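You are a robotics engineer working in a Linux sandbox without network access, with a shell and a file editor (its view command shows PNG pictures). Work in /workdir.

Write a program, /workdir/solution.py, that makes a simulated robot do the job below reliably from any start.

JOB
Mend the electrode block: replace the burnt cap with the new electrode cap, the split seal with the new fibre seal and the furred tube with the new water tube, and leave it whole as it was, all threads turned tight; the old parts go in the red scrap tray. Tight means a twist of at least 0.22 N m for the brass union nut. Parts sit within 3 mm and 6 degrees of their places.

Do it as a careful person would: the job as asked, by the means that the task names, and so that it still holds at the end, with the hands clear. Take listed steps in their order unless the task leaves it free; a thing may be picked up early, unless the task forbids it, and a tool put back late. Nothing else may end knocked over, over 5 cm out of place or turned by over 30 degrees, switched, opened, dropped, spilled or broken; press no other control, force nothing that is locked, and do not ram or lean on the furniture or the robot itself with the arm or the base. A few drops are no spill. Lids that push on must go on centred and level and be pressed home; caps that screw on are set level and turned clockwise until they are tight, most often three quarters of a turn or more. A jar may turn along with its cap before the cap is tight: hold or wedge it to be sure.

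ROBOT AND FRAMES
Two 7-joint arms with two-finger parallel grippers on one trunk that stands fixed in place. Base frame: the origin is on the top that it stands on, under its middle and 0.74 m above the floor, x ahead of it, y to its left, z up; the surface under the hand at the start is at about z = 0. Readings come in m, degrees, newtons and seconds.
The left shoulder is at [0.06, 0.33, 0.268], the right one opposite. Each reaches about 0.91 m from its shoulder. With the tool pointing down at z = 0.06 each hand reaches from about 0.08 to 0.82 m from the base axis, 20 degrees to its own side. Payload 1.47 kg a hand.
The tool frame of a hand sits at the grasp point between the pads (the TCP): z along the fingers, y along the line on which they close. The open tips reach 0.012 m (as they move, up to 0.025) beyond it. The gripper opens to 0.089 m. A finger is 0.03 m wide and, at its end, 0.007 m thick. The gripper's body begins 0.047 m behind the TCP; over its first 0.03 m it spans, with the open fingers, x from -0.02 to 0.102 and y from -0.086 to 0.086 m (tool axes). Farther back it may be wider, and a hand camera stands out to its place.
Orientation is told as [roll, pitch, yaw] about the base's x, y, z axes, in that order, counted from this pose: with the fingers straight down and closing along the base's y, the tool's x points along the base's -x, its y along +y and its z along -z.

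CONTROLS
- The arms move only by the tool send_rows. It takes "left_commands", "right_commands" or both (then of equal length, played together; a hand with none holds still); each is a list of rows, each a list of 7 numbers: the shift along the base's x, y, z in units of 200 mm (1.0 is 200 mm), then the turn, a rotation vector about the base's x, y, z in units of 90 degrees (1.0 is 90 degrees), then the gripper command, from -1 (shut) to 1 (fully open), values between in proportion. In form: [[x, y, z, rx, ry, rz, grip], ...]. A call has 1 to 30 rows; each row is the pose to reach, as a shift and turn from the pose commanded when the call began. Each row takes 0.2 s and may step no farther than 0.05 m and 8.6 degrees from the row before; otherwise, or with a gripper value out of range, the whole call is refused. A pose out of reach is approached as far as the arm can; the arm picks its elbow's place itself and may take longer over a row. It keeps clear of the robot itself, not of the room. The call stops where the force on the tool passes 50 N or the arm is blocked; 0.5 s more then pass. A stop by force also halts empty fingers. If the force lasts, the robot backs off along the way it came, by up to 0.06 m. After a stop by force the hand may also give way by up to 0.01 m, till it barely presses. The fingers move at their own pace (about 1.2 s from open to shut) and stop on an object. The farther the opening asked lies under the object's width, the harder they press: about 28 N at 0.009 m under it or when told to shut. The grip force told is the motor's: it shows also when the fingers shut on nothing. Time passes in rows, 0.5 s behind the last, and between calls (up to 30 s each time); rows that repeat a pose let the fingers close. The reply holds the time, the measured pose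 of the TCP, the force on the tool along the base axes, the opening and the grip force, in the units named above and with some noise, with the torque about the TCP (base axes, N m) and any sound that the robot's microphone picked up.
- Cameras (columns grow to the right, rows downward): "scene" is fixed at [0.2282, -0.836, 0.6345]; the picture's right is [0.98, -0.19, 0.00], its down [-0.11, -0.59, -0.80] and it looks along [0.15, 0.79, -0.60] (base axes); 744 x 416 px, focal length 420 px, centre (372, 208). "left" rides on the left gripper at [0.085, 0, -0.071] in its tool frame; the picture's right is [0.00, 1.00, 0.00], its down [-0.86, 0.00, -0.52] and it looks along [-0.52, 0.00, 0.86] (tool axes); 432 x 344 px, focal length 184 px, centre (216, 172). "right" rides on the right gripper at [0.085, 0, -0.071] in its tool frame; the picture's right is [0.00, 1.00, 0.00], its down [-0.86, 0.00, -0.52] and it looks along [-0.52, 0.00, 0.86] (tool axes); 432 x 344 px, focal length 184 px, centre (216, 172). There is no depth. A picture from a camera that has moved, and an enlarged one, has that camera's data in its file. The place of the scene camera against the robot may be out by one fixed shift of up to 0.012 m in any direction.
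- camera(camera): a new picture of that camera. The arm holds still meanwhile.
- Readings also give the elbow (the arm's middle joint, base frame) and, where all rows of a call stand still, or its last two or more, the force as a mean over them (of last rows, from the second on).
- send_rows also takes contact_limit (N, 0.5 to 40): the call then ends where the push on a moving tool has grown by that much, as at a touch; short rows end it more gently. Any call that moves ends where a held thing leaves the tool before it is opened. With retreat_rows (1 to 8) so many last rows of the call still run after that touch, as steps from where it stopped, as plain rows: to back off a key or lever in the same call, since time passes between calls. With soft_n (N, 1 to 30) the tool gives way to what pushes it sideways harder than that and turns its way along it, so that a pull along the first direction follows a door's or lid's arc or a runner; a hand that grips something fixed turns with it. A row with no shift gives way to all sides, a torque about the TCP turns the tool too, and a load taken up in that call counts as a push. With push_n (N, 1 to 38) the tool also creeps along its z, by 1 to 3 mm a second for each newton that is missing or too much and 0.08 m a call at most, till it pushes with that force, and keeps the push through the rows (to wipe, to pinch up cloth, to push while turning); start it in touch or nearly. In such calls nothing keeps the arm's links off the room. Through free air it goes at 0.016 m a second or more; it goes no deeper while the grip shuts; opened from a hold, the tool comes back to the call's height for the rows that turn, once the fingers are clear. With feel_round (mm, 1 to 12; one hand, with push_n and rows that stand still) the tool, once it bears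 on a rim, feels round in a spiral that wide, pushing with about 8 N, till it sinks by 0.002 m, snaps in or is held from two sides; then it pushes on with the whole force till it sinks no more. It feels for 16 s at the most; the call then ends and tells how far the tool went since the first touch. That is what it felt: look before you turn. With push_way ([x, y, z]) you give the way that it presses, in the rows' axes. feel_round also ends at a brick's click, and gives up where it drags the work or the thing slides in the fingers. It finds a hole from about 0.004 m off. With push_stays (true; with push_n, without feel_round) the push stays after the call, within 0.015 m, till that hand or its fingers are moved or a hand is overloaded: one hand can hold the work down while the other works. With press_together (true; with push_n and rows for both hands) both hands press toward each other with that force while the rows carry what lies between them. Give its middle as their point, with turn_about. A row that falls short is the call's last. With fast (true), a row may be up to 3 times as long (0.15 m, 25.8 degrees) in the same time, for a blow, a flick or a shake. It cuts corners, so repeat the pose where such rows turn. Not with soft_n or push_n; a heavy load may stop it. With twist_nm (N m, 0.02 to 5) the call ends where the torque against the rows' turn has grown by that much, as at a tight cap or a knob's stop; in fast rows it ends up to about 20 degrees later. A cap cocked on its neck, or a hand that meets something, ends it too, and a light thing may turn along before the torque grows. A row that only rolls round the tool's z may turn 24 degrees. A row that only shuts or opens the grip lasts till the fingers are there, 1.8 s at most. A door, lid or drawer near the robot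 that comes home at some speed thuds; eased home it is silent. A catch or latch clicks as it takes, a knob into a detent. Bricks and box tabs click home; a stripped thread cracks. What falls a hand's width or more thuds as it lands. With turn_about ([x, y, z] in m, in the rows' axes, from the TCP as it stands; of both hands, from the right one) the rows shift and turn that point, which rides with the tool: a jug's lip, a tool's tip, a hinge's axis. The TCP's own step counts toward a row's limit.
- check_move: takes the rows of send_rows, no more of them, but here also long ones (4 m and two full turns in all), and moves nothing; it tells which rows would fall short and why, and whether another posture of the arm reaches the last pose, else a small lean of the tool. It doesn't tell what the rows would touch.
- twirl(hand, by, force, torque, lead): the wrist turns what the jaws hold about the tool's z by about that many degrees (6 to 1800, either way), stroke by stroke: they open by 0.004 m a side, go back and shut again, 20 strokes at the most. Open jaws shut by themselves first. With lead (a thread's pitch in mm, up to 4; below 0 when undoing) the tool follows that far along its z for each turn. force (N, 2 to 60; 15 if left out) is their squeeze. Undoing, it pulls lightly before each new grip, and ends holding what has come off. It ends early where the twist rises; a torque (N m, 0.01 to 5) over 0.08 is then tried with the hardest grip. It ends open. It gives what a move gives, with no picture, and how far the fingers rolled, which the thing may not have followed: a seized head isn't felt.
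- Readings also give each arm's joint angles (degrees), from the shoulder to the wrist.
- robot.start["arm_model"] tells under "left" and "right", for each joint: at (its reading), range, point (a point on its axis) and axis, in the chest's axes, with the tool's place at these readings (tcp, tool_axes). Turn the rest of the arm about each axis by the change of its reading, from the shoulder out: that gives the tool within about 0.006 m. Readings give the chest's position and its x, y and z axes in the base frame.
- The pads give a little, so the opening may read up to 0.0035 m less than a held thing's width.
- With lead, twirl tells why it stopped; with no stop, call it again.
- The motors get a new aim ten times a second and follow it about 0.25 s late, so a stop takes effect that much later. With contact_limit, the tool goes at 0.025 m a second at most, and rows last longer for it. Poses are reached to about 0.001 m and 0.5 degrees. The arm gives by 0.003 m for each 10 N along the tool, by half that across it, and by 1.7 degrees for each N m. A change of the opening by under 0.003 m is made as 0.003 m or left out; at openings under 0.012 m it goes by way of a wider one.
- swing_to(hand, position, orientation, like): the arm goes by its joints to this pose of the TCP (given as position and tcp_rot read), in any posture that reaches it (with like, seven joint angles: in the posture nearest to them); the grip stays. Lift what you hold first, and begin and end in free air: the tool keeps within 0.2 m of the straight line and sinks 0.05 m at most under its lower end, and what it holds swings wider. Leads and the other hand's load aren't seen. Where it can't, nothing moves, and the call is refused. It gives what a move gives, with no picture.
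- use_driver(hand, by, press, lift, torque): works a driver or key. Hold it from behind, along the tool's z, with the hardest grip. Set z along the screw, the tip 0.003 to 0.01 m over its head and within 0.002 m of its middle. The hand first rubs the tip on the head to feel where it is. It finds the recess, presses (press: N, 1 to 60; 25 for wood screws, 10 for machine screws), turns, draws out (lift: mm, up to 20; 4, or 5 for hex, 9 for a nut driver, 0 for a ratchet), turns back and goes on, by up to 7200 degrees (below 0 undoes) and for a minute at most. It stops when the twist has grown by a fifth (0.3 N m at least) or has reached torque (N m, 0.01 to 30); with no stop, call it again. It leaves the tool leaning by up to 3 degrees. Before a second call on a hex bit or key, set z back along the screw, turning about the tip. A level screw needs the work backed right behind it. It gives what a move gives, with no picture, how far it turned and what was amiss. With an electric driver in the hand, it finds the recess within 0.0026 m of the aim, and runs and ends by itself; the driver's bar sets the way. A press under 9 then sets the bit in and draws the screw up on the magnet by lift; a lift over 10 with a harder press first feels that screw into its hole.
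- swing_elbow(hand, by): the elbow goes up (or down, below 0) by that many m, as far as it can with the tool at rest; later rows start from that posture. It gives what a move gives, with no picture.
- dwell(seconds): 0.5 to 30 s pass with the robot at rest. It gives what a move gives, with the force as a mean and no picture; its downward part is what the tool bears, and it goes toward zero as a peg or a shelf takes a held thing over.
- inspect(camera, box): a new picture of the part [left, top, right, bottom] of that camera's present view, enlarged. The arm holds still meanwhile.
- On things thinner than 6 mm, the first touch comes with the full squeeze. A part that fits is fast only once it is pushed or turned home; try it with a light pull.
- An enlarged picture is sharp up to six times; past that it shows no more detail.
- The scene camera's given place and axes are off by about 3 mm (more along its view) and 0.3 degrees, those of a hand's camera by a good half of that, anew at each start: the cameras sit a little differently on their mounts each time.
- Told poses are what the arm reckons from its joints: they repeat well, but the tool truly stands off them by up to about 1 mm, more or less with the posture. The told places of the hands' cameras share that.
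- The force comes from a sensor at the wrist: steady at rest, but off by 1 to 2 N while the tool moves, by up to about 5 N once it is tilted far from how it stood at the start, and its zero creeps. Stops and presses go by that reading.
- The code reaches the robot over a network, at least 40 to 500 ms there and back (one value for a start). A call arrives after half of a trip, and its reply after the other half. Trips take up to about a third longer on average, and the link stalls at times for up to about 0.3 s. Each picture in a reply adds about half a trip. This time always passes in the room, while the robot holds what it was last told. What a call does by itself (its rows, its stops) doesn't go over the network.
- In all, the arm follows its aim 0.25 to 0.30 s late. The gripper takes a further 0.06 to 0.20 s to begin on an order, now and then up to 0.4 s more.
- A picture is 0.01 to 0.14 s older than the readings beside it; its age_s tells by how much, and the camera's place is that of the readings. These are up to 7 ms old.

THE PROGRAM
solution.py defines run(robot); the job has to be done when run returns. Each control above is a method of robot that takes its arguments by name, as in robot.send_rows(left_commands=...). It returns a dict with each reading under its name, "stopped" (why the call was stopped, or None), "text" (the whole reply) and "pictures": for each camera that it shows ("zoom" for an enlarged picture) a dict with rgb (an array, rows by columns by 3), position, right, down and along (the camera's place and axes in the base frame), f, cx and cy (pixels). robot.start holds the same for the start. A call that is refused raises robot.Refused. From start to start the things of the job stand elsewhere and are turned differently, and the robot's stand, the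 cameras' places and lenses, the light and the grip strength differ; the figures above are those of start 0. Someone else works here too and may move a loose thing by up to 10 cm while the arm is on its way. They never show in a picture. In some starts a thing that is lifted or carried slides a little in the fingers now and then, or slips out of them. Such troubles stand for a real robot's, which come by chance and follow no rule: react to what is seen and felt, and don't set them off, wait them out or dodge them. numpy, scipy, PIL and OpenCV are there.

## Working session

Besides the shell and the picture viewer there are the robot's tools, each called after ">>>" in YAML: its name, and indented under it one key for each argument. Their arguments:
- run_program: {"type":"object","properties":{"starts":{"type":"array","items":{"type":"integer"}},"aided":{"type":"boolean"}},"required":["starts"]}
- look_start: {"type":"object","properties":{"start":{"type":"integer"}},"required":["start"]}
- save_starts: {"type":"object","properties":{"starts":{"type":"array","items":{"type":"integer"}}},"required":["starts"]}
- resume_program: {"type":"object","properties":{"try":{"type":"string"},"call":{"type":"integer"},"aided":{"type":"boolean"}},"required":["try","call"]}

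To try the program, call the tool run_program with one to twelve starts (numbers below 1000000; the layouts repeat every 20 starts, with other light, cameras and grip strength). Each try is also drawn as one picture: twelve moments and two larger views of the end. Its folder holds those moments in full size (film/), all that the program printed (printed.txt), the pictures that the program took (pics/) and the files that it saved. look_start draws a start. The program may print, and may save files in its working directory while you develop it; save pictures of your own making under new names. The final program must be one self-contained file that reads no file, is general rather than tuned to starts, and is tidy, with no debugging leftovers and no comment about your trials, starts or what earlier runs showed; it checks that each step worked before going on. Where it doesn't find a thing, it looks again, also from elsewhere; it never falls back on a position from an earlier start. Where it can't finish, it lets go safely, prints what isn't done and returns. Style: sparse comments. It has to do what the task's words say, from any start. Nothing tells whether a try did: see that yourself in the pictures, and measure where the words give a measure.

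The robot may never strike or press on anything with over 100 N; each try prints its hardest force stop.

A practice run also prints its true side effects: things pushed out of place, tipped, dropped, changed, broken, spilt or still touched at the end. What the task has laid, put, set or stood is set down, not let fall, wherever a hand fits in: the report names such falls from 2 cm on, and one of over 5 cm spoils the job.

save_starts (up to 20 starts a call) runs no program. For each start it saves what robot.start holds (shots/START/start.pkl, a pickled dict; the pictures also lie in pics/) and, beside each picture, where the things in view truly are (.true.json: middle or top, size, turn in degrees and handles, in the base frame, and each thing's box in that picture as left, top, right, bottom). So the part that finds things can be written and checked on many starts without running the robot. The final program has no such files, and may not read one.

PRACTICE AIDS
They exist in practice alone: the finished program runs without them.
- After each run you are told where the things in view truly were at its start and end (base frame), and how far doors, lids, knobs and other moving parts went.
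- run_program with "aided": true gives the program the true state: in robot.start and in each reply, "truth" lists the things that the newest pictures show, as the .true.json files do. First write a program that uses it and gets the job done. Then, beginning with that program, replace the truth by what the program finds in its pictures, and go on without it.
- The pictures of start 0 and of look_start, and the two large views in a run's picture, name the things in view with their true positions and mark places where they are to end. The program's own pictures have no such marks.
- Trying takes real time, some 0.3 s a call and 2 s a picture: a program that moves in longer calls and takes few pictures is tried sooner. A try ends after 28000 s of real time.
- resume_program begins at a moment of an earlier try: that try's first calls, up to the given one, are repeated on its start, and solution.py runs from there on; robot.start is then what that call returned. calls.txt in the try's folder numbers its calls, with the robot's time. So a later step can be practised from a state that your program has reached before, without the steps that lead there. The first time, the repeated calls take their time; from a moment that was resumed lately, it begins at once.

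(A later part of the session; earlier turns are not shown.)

```bash
cd /workdir && cat src/p4_work.py
```

```text
# Azimuth (outward) and distance from the shoulder, wrist angle and pitch.
LOOKOUTS = [(20, 0.30, 135, 15), (-45, 0.55, 0, 0), (-35, 0.34, -135, 10), (-55, 0.46, -135, 8), (-10, 0.44, 0, 0),
            (-65, 0.30, 0, 0), (-10, 0.30, 0, 0), (45, 0.30, 0, 0)]
TIP_OVER = 60


class Worker:
    """Finding, taking and placing things, with one arm at a time."""

    def __init__(self, robot):
        self.arms = self.left, self.right = Arm(robot, "left"), Arm(robot, "right")
        self.arm, self.bench, self.views = self.right, None, {}

    def swing(self, azimuth, radius, wrist, pitch=0.0, z=0.36):
        arm = self.arm
        p = at_height(arm.shoulder + radius * heading(arm.sign * azimuth), z)
        arm.swing(p, attitude(arm.yaw(p, wrist), pitch))

    def park(self):
        self.swing(65, 0.38, -120, z=0.33)

    def use(self, arm, spot=None):
        """Goes on with that arm, or with the other one if it alone reaches the spot."""
        if spot is not None and not arm.reaches(spot):
            arm = next((other for other in self.arms if other.reaches(spot)), arm)
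        if arm is not self.arm:
            self.park()
        self.arm = arm
        return arm

    def view_from(self, arm, lookout):
        self.use(arm)
        self.swing(*lookout)
        if not arm.held and arm.opening < FULL_OPENING:
            arm.jaws(FULL_OPENING)
        view = arm.look()
        view.earlier = self.views.get((arm, lookout))
        return view

    def look_round(self, arms):
        for lookouts in (LOOKOUTS[:3], LOOKOUTS[3:]):
            for arm, lookout in product(arms, lookouts):
                with suppress(Unreachable):
                    yield self.view_from(arm, lookout)

    def seek(self, find, name, views, arms):
        """The first find in these views, or else in new ones from all round."""
        for view in chain(list(views), self.look_round(arms)):
            for found in find(view):
                return found
        raise Trouble(f"the {name} was not found")

    def overlook(self, point):
        arm = self.arm
        reach = arm.radius(point)
        reach, wrist = (max(reach + 0.05, 0.23), 0) if reach < 0.3 else (min(reach - 0.05, 0.62), -135)
        p = at_height(arm.shoulder + reach * heading(arm.azimuth(point)), 0.22)
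        arm.travel(p, attitude(arm.yaw(p, wrist)))
        return arm.look()

    def survey(self):
        """Finds the block, the board and the tray. The pictures are kept, to show later what has changed."""
        for key in product(self.arms, LOOKOUTS[:3]):
            with suppress(Unreachable):
                self.views[key] = self.view_from(*key)
        views = list(self.views.values())[::-1]
        sockets = self.seek(find_sockets, "electrode block", views, self.arms)
        holes, small_holes = self.seek(find_board, "parts board", views, self.arms)
        self.bench = Bench(sockets, holes, small_holes, self.seek(find_tray, "scrap tray", views, self.arms[::-1]))
        log('bench', sockets[0] * 1000, holes[0] * 1000, small_holes[0] * 1000, self.bench.tray.middle * 1000)  # dev

    def both_sides(self, p, point, radius):
        """Two enlarged views of a point from opposite sides, in which errors of height cancel."""
        arm = self.arm
        wrist = np.copysign(90, arm.wrist(arm.p, angles(arm.R)[0]))
        arm.travel(p, attitude(arm.yaw(p, wrist)))
        view = arm.look(point, radius)
        arm.roll(-2 * arm.sign * wrist)
        return [view, arm.look(point, radius)]

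    def calibrate(self, index):
        """Learns how the hand's camera sits by viewing one electrode from two sides and two heights."""
        arm, socket = self.arm, self.bench.sockets[index]
        arm.opening = 0.06
        sightings = []
        for z in (0.24, 0.165):
            for view in self.both_sides(at_height(socket, z), socket + UP * 0.09, 0.05):
                axes = view.hand[1].T
                ways = [freedoms(np.diag([0.01, 0.01, 0.0003])), freedoms(-0.002 * axes, -0.004 * axes, view.eye)]
                sightings.append(Sighting(ELECTRODE, view, socket, UP, np.vstack(ways)))
        start = np.mean([search(s, 0.014, 2) for s in sightings], axis=0)
        amounts, quality = refine(sightings, start, (0.0012, 0.0012, 0.0008, *BLURS))
        log('calibrate', arm.side, socket * 1000 + amounts[:3] * [10, 10, .3], amounts[3:6] * 2, amounts[6:] * 0.23, round(quality, 2))  # dev
        if quality < 0.35:
            raise Trouble("the electrodes could not be measured")
        arm.mount = arm.mount + amounts[3:] * np.repeat([0.002, 0.004], 3)
        self.bench.sockets += amounts[:3] * [0.01, 0.01, 0]

    def measure_socket(self, index):
        socket = self.bench.sockets[index]
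        self.arm.opening = 0.054
        fit = locate(ELECTRODE, self.both_sides(at_height(socket, 0.165), socket + UP * 0.087, 0.053), socket, UP, lift=0.001)
        if fit.quality < 0.3:
            raise Trouble("an electrode could not be measured")
        socket[:] = fit.origin

    def stance(self, point, foot, up, wish=lambda R: 0.0):
        """The attitude with most room in which the tool's point foot is at the point, and its way up points up."""
        arm = self.arm

        def cost(wrist):
            R = arm.lean(point) @ attitude(arm.yaw(point, wrist)) @ aligning(up, -UP)
            if not arm.held:
                R = aligning(R[:, 1], unit(R[:, 1] * [1, 1, 0])) @ R
            strain = abs(wrist + 120) / 1000 + max(abs(wrist) - 135, 0) / 50
            return self.bench.crowding(point - R @ foot, R, arm.opening) + wish(R) + strain, wrist, R
        widest = 30 if arm.radius(point) < NEAR - 0.02 and not arm.held else 160
        return min(map(cost, range(-widest, widest + 1, 5)))[2]

    def hover(self, tips, R):
        self.arm.travel(tips - R[:, 2] * 0.085, R)

    def picture(self, shape, origin, axis, margin):
        return self.arm.look(origin + axis * (shape.low + shape.high) / 2, shape.radius + 0.35 * (shape.high - shape.low) + margin)

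    def clearing(self, arm):
        """A free spot on the table for that arm to stand a part up in, and the yaw in which to come at it."""
        def cost(option):
            spot, yaw = option
            R, back = attitude(yaw, TIP_OVER), attitude(yaw, TIP_OVER - 90)
            if abs(arm.wrist(spot, yaw)) > 100 or not 0.26 < arm.radius(spot - 0.3 * R[:, 2]) < 0.5:
                return np.inf
            crowding = sum(self.bench.crowding(spot + UP * 0.03 - 0.025 * way[:, 2], way, 0.06) for way in (R, back))
            return crowding + 0.3 * apart(spot, self.arm.p) - 0.3 * spot[0]
        return min(product(self.bench.free_spots({arm, self.arm})[::7], range(0, 360, 15)), key=cost)

    def attack(self, part):
        """The attitude in which to take the part as it lies: leaning far over where it is to be stood up."""
        arm, bench, axis = self.arm, self.bench, part.axis
        arm.opening = part.width + 0.016
        if part.staged and axis[2] < 0.8 and apart(part.middle(), part.staged[0]) < 0.04:
            yaw = part.staged[1]
            off = wrap(bearing(axis) - yaw) if axis[2] > -0.8 else 0
            if part.kind.reversible:
                off = wrap(2 * off) / 2
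            if abs(off) < 30:
                return attitude(yaw + off, TIP_OVER)
        across = bench.inward if part.kind is SEAL and abs(part.origin[2] - BAR_TOP) < 0.003 else axis
        return self.stance(part.hold(), UP * tip_reach(part.width), -UP, lambda R: 30 * (R[:, 1] @ across) ** 2)

    def confirm(self, part, origin, axis=UP):
        """Looks closely for the part in about this pose; gives the attitude in which to grip it, or None."""
        floor = min(self.bench.level(origin), origin[2] + 0.033) if axis[2] > 0.99 else -1.0
        guess = copy(part)
        for _ in range(2):
            guess.origin, guess.axis = origin, axis
            R = self.attack(guess)
            self.hover(guess.hold(), R)
            view = self.picture(part.shape, origin, axis, 0.012)
            fit = locate(part.shape, [view], origin, axis, floor - 0.001)
            body = part.shape.body(fit.origin, fit.axis)
            log('   colour', part.name, round(view.share(part.colour, body[body[:, 2] > floor]), 2))  # dev
            if fit.quality < 0.4 or view.share(part.colour, body[body[:, 2] > floor]) < 0.5:
                return None
            if apart(fit.origin, origin) < 0.005:
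                part.origin, part.axis = fit.origin, fit.axis
                return R
            origin, axis = fit.origin, fit.axis

    def leads(self, part):
        """Where the part may be: where it was last, then wherever something like it shows in ever more pictures."""
        views, tried = list(self.views.values()), []
        last = part.middle() if part.origin is not None else next(iter(part.places), None)
        if last is not None:
            views, tried = [], [at_height(last, self.bench.level(last) + part.shape.radius)]
            yield tried[0]
            with suppress(Unreachable):
                views.append(self.overlook(last))
        for view in chain(views, self.look_round(sorted(self.arms, key=lambda arm: arm is not self.arm))):
            for spot in sorted(self.bench.patches(view, part), key=lambda p: p[0] if last is None else apart(p, last)):
                if all(apart(spot, other) > 0.025 for other in tried):
                    tried.append(spot)
                    yield spot

    def examine(self, part, spot):
        """Looks for the part near the spot, however it lies; gives the attitude in which to grip it, or None."""
        self.arm.opening = 0.06
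        fit = self.bench.recognise(part, self.both_sides(self.arm.aloft(spot), spot, 0.045 + part.shape.high / 2), spot)
        return fit and self.confirm(part, fit.origin, fit.axis)

    def find(self, part, arm):
        """Tries the places where the part should stand, then those where it may lie; gives the attitude to grip it in."""
        for check, spot in chain(product([self.confirm], part.places), zip(repeat(self.examine), self.leads(part))):
            self.use(arm, spot)
            with suppress(Unreachable):
                R = check(part, spot)
                if R is not None:
                    return R
        raise Trouble(f"the {part.name} was not found")

    def fetch(self, part, arm):
        """Takes the part up, wherever it is by now; a good one that has fallen over is first stood up again."""
        self.bench.loose.discard(part)
        for _ in range(6):
            if not self.arm.held:
                self.grip(part, self.find(part, arm))
            if self.arm is arm and (part.worn or not part.fallen):
                return
            spot, yaw = part.staged = part.staged or self.clearing(arm)
            self.lower(spot, lambda R: -8 * heading(yaw) @ R @ self.arm.grasp[1])
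            self.let_go(spot)
        raise Trouble(f"the {part.name} could not be stood up")

    def grip(self, part, R):
        arm, reach = self.arm, tip_reach(part.width)
        tips = self.bench.foothold(part, R, arm.opening)
        p = tips - R[:, 2] * reach
        arm.move(p + UP * (part.top() - tips[2] + 0.008 + 0.015 * abs(R[2, 0])), R)
        if arm.move(p, R, step=0.005, contact_limit=6) and arm.p[2] - p[2] > 0.003:
            raise Trouble(f"the fingers met something at the {part.name}")
        arm.settle(at_height(p, arm.p[2]) if arm.stop else p, R, within=0.0006)
        arm.jaws(part.kind.squeeze)
        log('grip', part.name, arm.width, arm.squeeze, part.axis, angles(R))  # dev
        if not arm.grips(part):
            arm.jaws(part.width + 0.016)
            raise Trouble(f"the {part.name} was not between the fingers")
        axis = unit(arm.R.T @ part.axis * [1, 0, 1])
        origin = arm.R.T @ (part.hold() - arm.p) * [1, 0, 1] - axis * (part.axis @ (part.hold() - part.origin))
        if part.kind.reversible and axis[2] > 0:
            origin, axis = origin + axis * part.shape.high, -axis
        arm.held, arm.grasp, part.fallen = part, (origin, axis), part.axis[2] < 0.8
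        part.places = [] if part.fallen else [part.origin]
        arm.move(arm.p + UP * 0.02, step=0.005)

    def regard(self):
        """Measures how the held part sits in the fingers; it may have slid down or swung."""
        arm, part = self.arm, self.arm.held
        origin, axis = arm.p + arm.R @ arm.grasp[0], arm.R @ arm.grasp[1]
        view = self.picture(part.shape, origin - UP * 0.004, axis, 0.01)
        x, y, z = arm.R.T
        guesses = [(0, 0.0005), (0.004, 0.0005), (0.008, 0.0005), (0.012, 0.0005), (0, 0.004), (0.006, 0.004)]
        guesses += [(slid, 0.0005) for slid in np.arange(0.016, part.shape.high - part.kind.grip, 0.004)]
        fits = []
        for slid, loose in guesses:
            if slid > 0.012 and max(fit.quality for fit in fits) > 0.45:
                break
            ways = freedoms([0.003 * UP, loose * x, 0.0005 * y], [0.05 * y, 0.01 * x], arm.p + 0.016 * z)
            sighting = Sighting(part.shape, view, origin - UP * slid, axis, ways[[0, 3, 1, 2, 4]])
            amounts, quality = refine([sighting], search(sighting, 0.003, 2 if loose < 0.001 else 3))
            fits.append(Fit(*sighting.pose(amounts), quality - 0.05 * (slid > 0) - 0.08 * (loose > 0.001)))
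        fit = max(fits, key=lambda fit: fit.quality)
        log('regard', part.name, 'was', arm.grasp[0] * 1000, np.degrees(arm.grasp[1][:2]), 'seen', arm.R.T @ (fit.origin - arm.p) * 1000, np.degrees(arm.R.T @ fit.axis)[:2], 'q', np.array([f.quality for f in fits]))  # dev
        if np.linalg.norm(fit.origin - origin) > 0.0025 or fit.quality < 0.45: log('NOTE', 'slid', part.name, arm.R.T @ (fit.origin - origin) * 1000, np.degrees(arm.R.T @ fit.axis)[:2], round(fit.quality, 2))  # dev
        if fit.quality > 0.35:
            arm.grasp = arm.R.T @ (fit.origin - arm.p), arm.R.T @ fit.axis

    def underside(self):
        return self.arm.p + self.arm.R @ self.arm.rest()[0]

    def carry(self, point, height, wish=lambda R: 0.0):
        """Brings the held part to that height over the point, ready to be set down."""
        foot, up = self.arm.rest()
        R = self.stance(point, foot, up, wish)
        self.arm.travel(point + UP * height - R @ foot, R)

    def let_go(self, place):
        arm, part = self.arm, self.arm.held
        arm.held = None
        part.follow(arm)
        part.places = [place] if part.axis[2] > 0.9 else []
        arm.jaws(part.width + 0.012)

    def insert(self, seat, entry, slack=0.003):
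        """Lowers the held part into its seat; where it catches, it is eased in, then felt in, then looked at anew."""
        arm, part = self.arm, self.arm.held
        part.places.append(seat)
        aids = [] if part.kind is SEAL else [dict(force=6, rows=2, feel_round=4)]
        if part.kind not in (SEAL, TUBE):
            aids.insert(0, dict(force=8, soft_n=1))
        for _ in range(3):
            self.carry(seat, entry + 0.014)
            self.regard()
            R = aligning(arm.R @ arm.grasp[1], UP) @ arm.R
            arm.settle(seat + UP * entry, R, arm.grasp[0])
            arm.feel(-UP * (entry + 0.004), 2.5)
            for aid in [None] + aids:
                if aid:
                    arm.press(**aid)
                log('insert', part.name, aid, (self.underside() - seat) * 1000)  # dev
                if self.underside()[2] - seat[2] < slack:
                    return self.let_go(seat)
            arm.move(arm.p + UP * (seat[2] + entry + 0.005 - self.underside()[2]), step=0.005)
        raise Trouble(f"the {part.name} did not go in")

    def lower(self, spot, wish=lambda R: 0.0):
        """Brings the held part down until it rests."""
        arm = self.arm
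        self.carry(spot, 0.022, wish)
        touched = arm.feel(-UP * 0.022, 2.5, step=0.004) or arm.feel(-UP * 0.012, 2.5, step=0.002)
        if abs(self.underside()[2] - spot[2]) > 0.0025: log('NOTE', 'lowered', arm.held.name, touched, (self.underside() - spot) * 1000)  # dev
        log('lower', arm.held.name, touched, (self.underside() - spot) * 1000)  # dev
        if not touched and self.underside()[2] > spot[2]:
            raise Trouble(f"the {arm.held.name} could not be set down")

    def set_aside(self):
        part, spot = self.arm.held, min(self.bench.free_spots([self.arm]), key=lambda spot: apart(spot, self.arm.p))
        self.lower(spot)
        self.let_go(spot)
        self.bench.loose.add(part)

    def persist(self, step, tries=3):
        for left in reversed(range(tries)):
            try:
                return step()
            except Trouble as trouble:
                if not left:
                    raise
                print(f"Trying again: {trouble}.")

    def catch(self, part):
        """After a slip the fingers shut again. They keep a part that they caught in the air, and open otherwise."""
        arm = self.arm
        part.follow(arm)
        arm.call("dwell", seconds=1.5)
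        log('SLIP', part.name, part.origin * 1000, arm.width, arm.squeeze)  # dev
        arm.look()  # dev
        if arm.grips(part) and all(apart(place, part.origin) > 0.005 for place in part.places):
            arm.held = part
            return self.regard()
        part.places = [place for place in part.places if apart(place, part.origin) < 0.03]
        arm.jaws(part.width + 0.012)

    def transfer(self, part, arm, deliver):
        """Takes the part and delivers it; one that is lost on the way is found again."""
        def attempt():
            try:
                self.fetch(part, arm)
                deliver()
            except Slipped:
                self.catch(part)
                raise
        part.staged = None
        self.persist(attempt, 6)
```

```bash
cd /workdir && cat src/p5_job.py
```

```text
STROKE = 300


class Job(Worker):
    def __init__(self, robot):
        super().__init__(robot)
        self.todo = ["burnt cap", "split seal", "furred tube"]
        self.unfinished = None
        self.rack = None

    def scrap(self):
        """Sets the held part down in the tray, which may have been moved."""
        arm, bench = self.arm, self.bench
        bench.tray = self.seek(find_tray, "scrap tray", [self.overlook(bench.tray.middle)], [arm])
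        part, spot = arm.held, bench.tray_spot(arm)
        self.lower(spot)
        before = spot + 0.024 * np.array([heading(bearing(arm.R[:, 0]) + a) for a in range(-50, 51, 5)])
        red = arm.look().share(SHADED_RED, before)
        log('red', red, spot * 1000)  # dev
        if red < 0.5:
            raise Trouble("the scrap tray has moved")
        self.let_go(spot)
        bench.loose.add(part)

    def seated(self, part, seat, slack):
        return self.confirm(part, seat) is not None and apart(part.origin, seat) < slack

    def fit_cap(self, seat):
        arm, cap = self.arm, self.arm.held
        arm.sounds.clear()
        self.insert(seat, CAP.entry, 0.004)
        top = seat + UP * (CAP.shape.high + tip_reach(0))
        arm.travel(top + UP * 0.012, arm.R)
        arm.jaws(0)
        for force in (22, 30):
            arm.press(force, 16, soft_n=2)
            log('press', arm.force, (arm.p - top) * 1000)  # dev
            arm.move(arm.p + UP * 0.02)
            if any("snap" in sound for sound in arm.sounds):
                break
        else:
            raise Trouble("the cap did not snap on")
        if not self.seated(cap, seat, 0.002):
            raise Trouble("the cap is not on its shank")

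    def change_cap(self):
        bench = self.bench
        index = int(np.argmax([sum(view.share(BURNT, CAP.shape.body(socket + UP * CAP.seat, UP)) for view in self.views.values())
                               for socket in bench.sockets]))
        self.use(self.right)
        self.persist(lambda: self.calibrate(index))
        self.transfer(Part("burnt cap", CAP, BURNT, [bench.sockets[index] + UP * CAP.seat], worn=True), self.right, self.scrap)
        self.use(self.left)
        self.persist(lambda: self.calibrate(index + 1 if index < 3 else 2))
        self.persist(lambda: self.measure_socket(index))
        self.transfer(Part("new cap", CAP, COPPER), self.left, lambda: self.fit_cap(bench.sockets[index] + UP * CAP.seat))
        self.todo.remove("burnt cap")

    def grip(self, part, R):
        socket = min(self.bench.sockets, key=lambda socket: apart(socket, part.origin))
        if part.kind is NUT and apart(socket, part.origin) < 0.006:
            return self.unscrew(part, socket)
        super().grip(part, R)

    def wind(self, wrist):
        """Turns the open hand to the start of its strokes. With the elbow up at their middle, it stays clear."""
        self.arm.roll_to(0, opening=0.048)
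        self.arm.straighten(0.05)
        self.arm.roll_to(wrist)

    def unscrew(self, nut, socket):
        arm, depth = self.arm, NUT.grip + tip_reach(NUT.width)
        p = at_height(socket, NUT.seat + depth)
        arm.move(at_height(p, 0.12))
        self.wind(-STROKE / 2)
        if arm.move(p, step=0.005, contact_limit=6):
            raise Trouble("the fingers met something at the nut")
        for stroke in range(8):
            arm.settle(at_height(p, arm.p[2]), attitude(angles(arm.R)[0]), within=0.0012 if stroke else 0.0005)
            arm.roll(STROKE, rise=THREAD_PITCH * STROKE / 360, opening=0)
            log('undo', stroke, arm.force, arm.torque, arm.width, arm.joints)  # dev
            here = arm.p
            if stroke >= 3 and not arm.feel(UP * 0.007, 4, step=0.002):
                arm.held, arm.grasp = nut, (UP * depth, -UP)
                nut.places = [socket + UP * (NUT.seat + THREAD_LENGTH)]
                return
            if stroke >= 3:
                arm.move(here)
            arm.roll_to(-STROKE / 2, opening=0.048)
        raise Trouble("the nut did not come off")

    def tighten(self, socket):
        arm = self.arm
        p = at_height(socket, NUT.seat + NUT.grip + tip_reach(NUT.width))
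        self.wind(STROKE / 2)
        for stroke in range(8):
            arm.settle(p, attitude(angles(arm.R)[0]), within=0.0008)
            rest = arm.torque[2]
            arm.jaws(0.0335)
            stopped = arm.roll(-STROKE, rise=-THREAD_PITCH * STROKE / 360, twist_nm=0.08)
            log('screw', stroke, stopped, arm.joints[6], arm.force, arm.torque, arm.width, arm.squeeze)  # dev
            if stopped:
                arm.jaws(0)
                twists = [0.0, 0.0]
                while len(twists) < 20 and arm.joints[6] > -168 and min(twists[-2:]) < 0.3:
                    arm.roll(-2)
                    twists.append(arm.torque[2] - rest)
                    if len(twists) > 5 and max(twists) < 0.07:
                        break
                log('twists', np.array(twists))  # dev
                if np.sort(twists)[-2] > 0.26:
                    return arm.jaws(0.048)
            arm.roll_to(STROKE / 2, opening=0.048)
        raise Trouble("the nut did not get tight")

    def fit_nut(self, socket):
        nut, seat = self.arm.held, socket + UP * NUT.seat
        self.insert(seat + UP * THREAD_LENGTH, NUT.entry)
        nut.places.append(seat)
        self.tighten(socket)
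        if not self.seated(nut, seat, 0.002):
            raise Trouble("the nut is not down on its seat")

    def find_rack(self, near):
        """The floor of an empty big hole in the parts board, in which a shank can wait."""
        hole = min(self.bench.holes, key=lambda hole: apart(hole, near))
        self.hover(hole + UP * 0.02, self.stance(hole, UP * 0.05, -UP))
        fit = locate(HOLE, [self.picture(HOLE, hole, UP, 0.012)], hole, UP)
        if fit.quality < 0.3:
            raise Trouble("the parts board could not be measured")
        return at_height(fit.origin, HOLE_FLOOR)

    def service(self, index):
        """Opens a socket, renews what is worn in it and closes it again."""
        arm, bench = self.use(self.left), self.bench
        socket = bench.sockets[index]
        if self.rack is None:
            self.rack = self.persist(lambda: self.find_rack(socket))
        self.persist(lambda: self.measure_socket(index))
        nut = Part("nut", NUT, BRASS, [socket + UP * NUT.seat])
        shank = Part("shank", SHANK, COPPER, [socket + UP * SHANK.seat])
        seal = Part("seal", SEAL, BLUE, [socket + UP * SEAL.seat])
        tube = Part("tube", TUBE, STEEL, [socket + UP * TUBE.seat])
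        self.unfinished = index
        self.transfer(nut, arm, self.set_aside)
        bench.open = index
        self.transfer(shank, arm, lambda: self.insert(self.rack, 0.017, 0.005))
        bench.loose.add(shank)
        self.use(self.right)
        self.arm.opening = 0.046
        self.persist(lambda: self.hover(seal.places[0], self.stance(seal.places[0], UP * 0.025, -UP)))
        view = self.arm.look(socket + UP * 0.07, 0.03)
        for part, name, colour, spares in ((seal, "split seal", BROWN, []),
                                           (tube, "furred tube", OLIVE, [at_height(h, HOLE_FLOOR) for h in bench.small_holes])):
            seat = socket + UP * part.kind.seat
            body = part.shape.body(seat, UP)
            body = body[body[:, 2] > SEAL.seat + 0.008 * (part is tube)]
            log('worn?', name, view.share(colour, body), view.share(part.colour, body))  # dev
            if name in self.todo and view.share(colour, body) > view.share(part.colour, body):
                self.transfer(Part(name, part.kind, colour, [seat], worn=True), self.right, self.scrap)
                part.places = spares
                self.transfer(part, arm, lambda: self.insert(seat, part.kind.entry, 0.004))
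                self.todo.remove(name)
        self.use(arm)
        for part in (tube, seal):
            seat = socket + UP * part.kind.seat
            for _ in range(3):
                if self.seated(part, seat, 0.0014 if part is seal else 0.003):
                    break
                self.transfer(part, arm, lambda: self.insert(seat, part.kind.entry, 0.004))
        self.transfer(shank, arm, lambda: self.insert(socket + UP * SHANK.seat, SHANK.entry))
        bench.open = None
        self.transfer(nut, arm, lambda: self.fit_nut(socket))
        self.unfinished = None

    def mend(self):
        self.survey()
        self.change_cap()
        for index in (1, 2, 3, 0):
            if self.todo:
                self.service(index)
        if self.todo:
            raise Trouble("no worn part was found")

    def withdraw(self):
        """Sets down what is still held, lets go and takes the hand clear."""
        arm = self.arm
        if arm.held:
            with suppress(Trouble):
                self.set_aside()
        if arm.held:
            arm.held = None
            with suppress(Trouble):
                arm.feel(-UP * arm.p[2], 3, step=0.005)
        with suppress(Trouble):
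            arm.jaws(min(arm.width + 0.01, FULL_OPENING))
            self.park()

    def report(self):
        for name in self.todo:
            print(f"Not done: the {name} is not replaced.")
        if self.unfinished is not None:
            print(f"Not done: socket {self.unfinished + 1} is not closed and tight.")


def run(robot):
    job = Job(robot)
    try:
        job.mend()
        print("The block is mended.")
    except Trouble as trouble:
        print(f"Stopped: {trouble}.")
    finally:
        job.withdraw()
        job.report()
```

```bash
cd /workdir && cat src/p2_shapes.py src/p3_find.py
```

```text
def raised(outline, height):
    return [(c[0], c[1] + height, *c[2:]) for c in outline]


DOME = [(2.7 + 7.05 * np.cos(a), 13 + 9 * np.sin(a), 0) for a in np.radians(np.arange(0, 91, 2))]
CAP_OUTLINE = [(7, 0), (10, 0), (10, 8.8, 0), (9.75, 9), *DOME, (0, 22), (0, 9), (7, 9, 0)]
SHANK_OUTLINE = [(6, 0), (8.6, 0, 0), (9.4, 0.8), (9.4, 18, 0), (13.2, 18, 0), (14, 18.8), (14, 21.2), (13.2, 22),
                 (10, 22), (10, 57.2), (9.2, 58, 0), (0, 58), (0, 40), (6, 40, 0)]
NUT_OUTLINE = [(16.2, 0), (19, 0), (19, 16, 0), (18.6, 22), (11.8, 22), (10.8, 20.8), (10.8, 17), (16.2, 17, 0)]
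SEAL_OUTLINE = [(11.2, 0), (14.2, 0), (15, 0.8), (15, 3.2), (14.2, 4), (11.2, 4), (10.3, 3.1), (10.3, 0.9)]
TUBE_OUTLINE = [(2.5, 0), (3.6, 0, 0), (4, 0.4), (4, 51.6, 0), (3.6, 52), (2.8, 52), (2.5, 51.7, 0)]

# Grip is where the fingertips end over the underside, seat the underside's height in the block, and entry
# the height over the seat at which the part is still clear.
Kind = namedtuple("Kind", "shape width grip squeeze seat entry reversible", defaults=[False])
CAP = Kind(Shape([CAP_OUTLINE]), 0.02, 0.002, 0.0, 0.106, 0.012)
SHANK = Kind(Shape([SHANK_OUTLINE, raised(CAP_OUTLINE, 58)]), 0.02, 0.0346, 0.0, 0.048, 0.037)
NUT = Kind(Shape([NUT_OUTLINE]), 0.038, 0.01, 0.0, 0.054, 0.07)
SEAL = Kind(Shape([SEAL_OUTLINE]), 0.03, -0.001, 0.025, 0.062, 0.023, True)
TUBE = Kind(Shape([TUBE_OUTLINE]), 0.008, 0.038, 0.0, 0.03, 0.038, True)
THREAD_LENGTH, THREAD_PITCH = 0.0065, 0.002

HOLE = Shape([[(11, 0, 0), (10.25, 0), (10.25, -1, 0)]], screens=[[(10.25, 0), (10.25, -1), (14, -1), (14, 0)]])
ELECTRODE = Shape([raised(NUT_OUTLINE, 54), raised(SHANK_OUTLINE, 48), raised(CAP_OUTLINE, 106)],
                  screens=[[(0, 46), (15, 46), (15, 66), (0, 66)]])


class Colour(namedtuple("Colour", "hue spread saturation value")):
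    """A range of colours, with the table taken as white."""

    def __call__(self, hsv):
        hue, saturation, value = np.moveaxis(hsv, -1, 0)
        return ((np.abs(wrap(hue - self.hue)) <= self.spread) & (self.saturation[0] <= saturation)
                & (saturation <= self.saturation[1]) & (self.value[0] <= value) & (value <= self.value[1]))


COPPER = Colour(20, 8, (0.36, 1), (0.45, 9))
BRASS = Colour(39, 8, (0.55, 1), (0.35, 9))
RED = Colour(0, 9, (0.5, 1), (0.4, 9))
SHADED_RED = RED._replace(value=(0.12, 9))
BLUE = Colour(220, 15, (0.3, 1), (0.25, 9))
BURNT = Colour(15, 25, (0.12, 0.6), (0.05, 0.6))
BROWN = Colour(15, 11, (0.24, 0.62), (0.22, 0.78))
OLIVE = Colour(40, 13, (0.28, 0.68), (0.15, 0.78))
STEEL = Colour(0, 180, (0, 0.22), (0.3, 9))

SOCKET_PITCH, HOLE_PITCH = 0.07, 0.06
BOARD_TOP, BAR_TOP, HOLE_FLOOR, TRAY_RIM, TRAY_FLOOR = 0.018, 0.026, 0.006, 0.036, 0.004
TRAY_SIZE = 0.162, 0.122


def rows_of_four(points, pitch, slack):
    """Evenly spaced rows among the points, each from left to right."""
    for a, b in combinations(sorted(points, key=lambda p: -p[1]), 2):
        if abs(apart(a, b) - 3 * pitch) < 1.5 * slack:
            row = np.array([min(points, key=lambda p: apart(p, a + (b - a) * t)) for t in np.arange(4) / 3])
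            even = row.mean(axis=0) + np.outer(np.arange(4) - 1.5, unit(b - a)) * pitch
            if np.abs(row - even).max() < slack:
                yield even


def find_sockets(view):
    nuts = [b.middle for b in view.blobs(BRASS(view.hsv), 0.069) if 0.026 < b.length < 0.07 and b.width > 0.012]
    for row in rows_of_four(nuts, SOCKET_PITCH, 0.01):
        if np.sum(COPPER(view.colours(row + UP * 0.03))) >= 3:
            yield row * [1, 1, 0]


def shade(view):
    """The brightness of each pixel against that of its surroundings."""
    grey = view.tones[..., 0]
    return grey / (cv2.medianBlur(grey.astype(np.uint8), 31) + 1.0)


def find_board(view):
    """The parts board's row of big holes, and its small holes with the least empty one first."""
    shades = shade(view)
    holes = [b.middle for b in view.blobs((shades < 0.66) & (view.hsv[..., 1] < 0.35), BOARD_TOP)
             if 0.015 < b.width and b.length < 0.028]
    darkest = ndimage.minimum_filter(shades, 3)
    for row in rows_of_four(holes, HOLE_PITCH, 0.004):
        inward = np.cross(UP, row[1] - row[0])
        sides = [(view.sample(darkest, view.project(small)[None])[0], small) for small in (row + inward, row - inward)]
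        dark, small = min(sides, key=lambda side: np.sort(side[0])[1])
        if np.sort(dark)[1] < 0.8 and view.shows(small).all():
            yield row, small[np.argsort(-dark)]


def find_tray(view):
    red = cv2.morphologyEx(RED(view.hsv).astype(np.uint8), cv2.MORPH_CLOSE, np.ones((3, 3)))
    for blob in view.blobs(red, TRAY_RIM - 0.004):
        if -0.012 < blob.length - TRAY_SIZE[0] < 0.035 and -0.012 < blob.width - TRAY_SIZE[1] < 0.035:
            yield blob


class Part:
    """Its origin is the middle of its lower end; places are where it is expected to stand."""

    def __init__(self, name, kind, colour, places=(), worn=False):
        self.name, self.kind, self.colour, self.places, self.worn = name, kind, colour, list(places), worn
        self.shape, self.width = kind.shape, kind.width
        self.origin, self.axis, self.fallen, self.staged = None, UP, False, None

    def middle(self):
        return self.origin + self.axis * self.shape.high / 2

    def top(self):
        return self.middle()[2] + self.shape.depth(-self.axis)

    def hold(self):
        """The point of its axis by which it is taken."""
        return self.origin + self.axis * self.kind.grip if self.axis[2] > 0.8 else self.middle()

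    def follow(self, arm):
        self.origin, self.axis = arm.p + arm.R @ arm.grasp[0], arm.R @ arm.grasp[1]

    def solid(self):
        return self.middle(), bearing(self.axis), np.hypot(*self.axis[:2]) * self.shape.high / 2, 0, self.shape.radius, self.top()


class Bench:
    """What stands on the table, as rounded boxes: middle, heading, half length, half width, rounding and top."""

    def __init__(self, sockets, holes, small_holes, tray):
        self.sockets, self.holes, self.small_holes, self.tray = sockets, holes, small_holes, tray
        self.inward = unit(small_holes.mean(axis=0) - holes.mean(axis=0))
        self.loose, self.open = set(), None

    def floors(self):
        block, row, inward = self.sockets.mean(axis=0), bearing(self.sockets[0] - self.sockets[3]), bearing(self.inward)
        return [(block - 0.008 * heading(row - 90), row, 0.163, 0.054, 0, 0.012), (block, row, 0.137, 0.03, 0, 0.046),
                (self.holes.mean(axis=0) + 0.09 * self.inward, inward, 0.125, 0.12, 0, BOARD_TOP),
                (self.tray.middle, self.tray.heading, TRAY_SIZE[0] / 2, TRAY_SIZE[1] / 2, 0, TRAY_FLOOR),
                *((hole + 0.18 * self.inward, inward, 0.018, 0.006, 0.003, BAR_TOP) for hole in self.holes),
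                *((socket, 0, 0, 0, 0.015, SEAL.seat) for socket in self.sockets)]

    def walls(self):
        sides = [(self.tray.heading + 90 * k, TRAY_SIZE[k % 2] / 2, TRAY_SIZE[1 - k % 2] / 2) for k in range(4)]
        return [(self.tray.middle + heading(along) * out, along + 90, half, 0, 0.003, TRAY_RIM) for along, out, half in sides]

    def obstacles(self):
        block, row = self.sockets.mean(axis=0), bearing(self.sockets[0] - self.sockets[3])
        solids = [(block + 0.04 * heading(row - 90), row, 0.08, 0.022, 0, 0.04),
                  (np.zeros(3), 0, 0, 0, 0.03, 1.0), (np.zeros(3), 0, 0, 0, 0.06, 0.05)]
        solids += [(socket, 0, 0, 0, *size) for index, socket in enumerate(self.sockets) if index != self.open
                   for size in ((0.019, 0.076), (0.01, 0.128))]
        return solids + self.walls() + [part.solid() for part in self.loose]

    @staticmethod
    def aside(points, solid):
        middle, along, length, width, rounding, _ = solid
        local = np.abs((points - middle) @ np.transpose([heading(along), heading(along + 90)]))
        return np.maximum(np.linalg.norm(np.maximum(local - [length, width], 0), axis=-1) - rounding, 0)

    def level(self, points, others=()):
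        """The height of what a thing would rest on here."""
        return np.max([floor[5] * (self.aside(points, floor) == 0) for floor in (*self.floors(), *others)], axis=0)

    def distances(self, points):
        """From each point to each solid."""
        return np.stack([np.hypot(self.aside(points, solid), np.maximum(points[..., 2] - solid[5], 0))
                         for solid in self.floors() + self.obstacles()], axis=-1)

    def crowding(self, p, R, opening):
        """How close the hand comes to things, the table and the signs that lean at the back."""
        tip, side = tip_reach(opening), opening / 2
        balls = np.array([(x, y * s, z, r) for s in (-1, 1) for x, y, z, r in (
            (-0.01, side + 0.004, tip - 0.005, 0.005), (0.01, side + 0.004, tip - 0.005, 0.005),
            (0, side + 0.008, tip - 0.028, 0.012), (0, side + 0.016, -0.025, 0.018), (0, side + 0.02, -0.06, 0.024),
            (0, 0.02, -0.095, 0.04), (0.08, 0.006, -0.071, 0.025), (0, 0, -0.16, 0.05), (0, 0, -0.25, 0.055))])
        middles = p + balls[:, :3] @ R.T
        back = max(self.sockets[:, 0].max() + 0.11, p[0] + 0.035) + 0.4 * middles[:, 2] - middles[:, 0]
        room = np.c_[self.distances(middles), back, middles[:, 2]] - balls[:, 3:]
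        return np.sum(np.maximum(0.02 - room, 0) ** 2) / 0.02 ** 2

    def foothold(self, part, R, opening):
        """Where the fingertips go to grip the part: beside a step or a wall they move over, or else end higher."""
        aim = part.hold() + R[:, 2] * (0.0 if part.axis[2] > 0.8 else 0.007)
        corners = np.array([(x, y * s, 0) for x in (-0.015, 0, 0.015) for s in (-1, 1)
                            for y in (part.width / 2 + 0.003, opening / 2 + 0.007)]) @ R.T
        options = []
        for over in (0, 0.008, -0.008):
            tips = aim + unit(R[:, 0] * [1, 1, 0]) * over
            rise = max(0, *(self.level(tips + corners, self.walls()) + 0.0004 - (tips + corners)[:, 2]))
            options.append((rise + abs(over) / 3, over, tips + UP * rise))
        tips = min(options)[2]
        if R[2, 2] > -0.7:
            # The fingers must not stand out under the part once it is upright.
            up = part.axis * -np.sign(part.axis @ R[:, 2])
            tips = tips + up * max(0, 0.001 - part.shape.high / 2 - np.min((tips + corners - part.middle()) @ up))
        return tips

    def room(self, spots, solids):
        return np.min([self.aside(spots, solid) for solid in solids], axis=0)

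    def free_spots(self, arms):
        """The spots with most room on the bare table within easy reach of the arms."""
        x, y = np.meshgrid(np.arange(0.15, self.sockets[:, 0].min() - 0.02, 0.012), np.arange(-0.3, 0.55, 0.012))
        spots = np.c_[x.ravel(), y.ravel(), 0 * x.ravel()]
        for arm in arms:
            spots = spots[arm.reaches(spots) & (np.abs(arm.radius(spots) - 0.45) < 0.21)]
        room = self.room(spots, self.floors() + self.obstacles())
        return spots[room >= min(0.055, 0.8 * room.max())]

    def tray_spot(self, arm):
        """A free spot in the tray, on its far side if the near one is hard to reach."""
        middle, along = at_height(self.tray.middle, TRAY_FLOOR), self.tray.heading
        spots = np.array([middle + heading(along) * a + heading(along + 90) * b
                          for a in np.linspace(-0.05, 0.05, 21) for b in np.linspace(-0.03, 0.03, 13)])
        reach = arm.radius(spots)
        return spots[np.argmax(20 * np.minimum(self.room(spots, self.obstacles()), 0.034) + reach + 4 * np.minimum(reach, NEAR))]

    def patches(self, view, part):
        """Where something of the part's colour and size lies; with an earlier view to go by, something new."""
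        mask = part.colour(view.hsv)
        if view.earlier:
            mask &= view.changed()
        elif part.colour is STEEL:
            mask &= np.abs(shade(view) - 1) > 0.15
        mask = cv2.morphologyEx(mask.astype(np.uint8), cv2.MORPH_CLOSE, np.ones((3, 3)))
        size, found = np.hypot(part.shape.high, 2 * part.shape.radius), []
        for blob in view.blobs(mask, 0.02):
            sight = np.outer(np.linspace(0.3, -0.02, 81), unit(view.eye - blob.middle)) + blob.middle
            blocked = (self.distances(sight).min(axis=1) == 0) | (sight[:, 2] < 0.004)
            spot = sight[max(np.argmax(blocked) - 2, 0)] if blocked.any() else sight[-1]
            if (0.3 * size < blob.length < 1.7 * size and view.shows(spot) and self.room(spot, self.obstacles()) > 0.002
                    and -0.03 < spot[0] < self.sockets[:, 0].max() + 0.24 and abs(spot[1]) < 0.8):
                found.append(spot)
        return found

    def recognise(self, part, views, spot):
        """The pose of the part, standing, lying or upside down near the spot, that best explains the views."""
        shape, steps = part.shape, np.arange(-3, 3.1, 0.2)
        grid = np.array([(x, y, 0, 0, 0, 0) for x in steps for y in steps])
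        headings = np.arange(0, 180 if part.kind.reversible else 360, 6 if shape.high > 0.04 else 15)
        axes = [UP, *([] if part.kind.reversible else [-UP]), *map(heading, headings)]

        def sightings(middle, axis):
            ways = freedoms(0.01 * np.eye(3), 0.2 * np.eye(3), middle)
            return [Sighting(shape, view, middle - axis * shape.high / 2, axis, ways) for view in views]

        def best(middle, axis, amounts):
            pair = sightings(middle, axis)
            scores = np.mean([s.likeness(amounts, part.colour) for s in pair], axis=0)
            origin, axis = pair[0].pose(amounts[np.argmax(scores)])
            return scores.max(), origin + axis * shape.high / 2, axis
        spots = spot + 0.01 * grid[:, :3]
        free = self.room(spots, self.obstacles()) > 0.003
        levels = self.level(spots)
        found = [best(at_height(spot, z + shape.depth(axis)), axis, grid[free & (levels == z)])
                 for z in set(levels[free]) for axis in axes]
        random = np.random.default_rng(0)
        for spread in (0.8, 0.4, 0.2):
            found = [best(middle, axis, np.vstack([np.zeros(6), random.normal(0, spread, (900, 6)) * [0.4, 0.4, 0.5, 1, 1, 1]]))
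                     for _, middle, axis in sorted(found, key=lambda f: -f[0])[:8]]
        fits = []
        for score, middle, axis in found:
            pair = sightings(middle, axis)
            with suppress(Trouble):
                amounts, quality = refine(pair, np.zeros(6), (0.0008, *BLURS))
                body = shape.body(*pair[0].pose(amounts))
                sunk = np.mean(body[:, 2] < self.level(body) - 0.003)
                log('  hyp', round(quality, 2), round(score, 2), round(sunk, 2))  # dev
                if quality > 0.3 and sunk < 0.15 and np.mean([view.share(part.colour, body) for view in views]) > 0.5:
                    fits.append(Fit(*pair[0].pose(amounts), (quality + score) / 2))
        fit = max(fits, key=lambda fit: fit.quality, default=None)
        log('recognise', part.name, spot * 1000, fit and (fit.origin * 1000, fit.axis, fit.quality))  # dev
        return fit._replace(axis=UP * np.sign(fit.axis[2])) if fit and abs(fit.axis[2]) > 0.99 else fit
```

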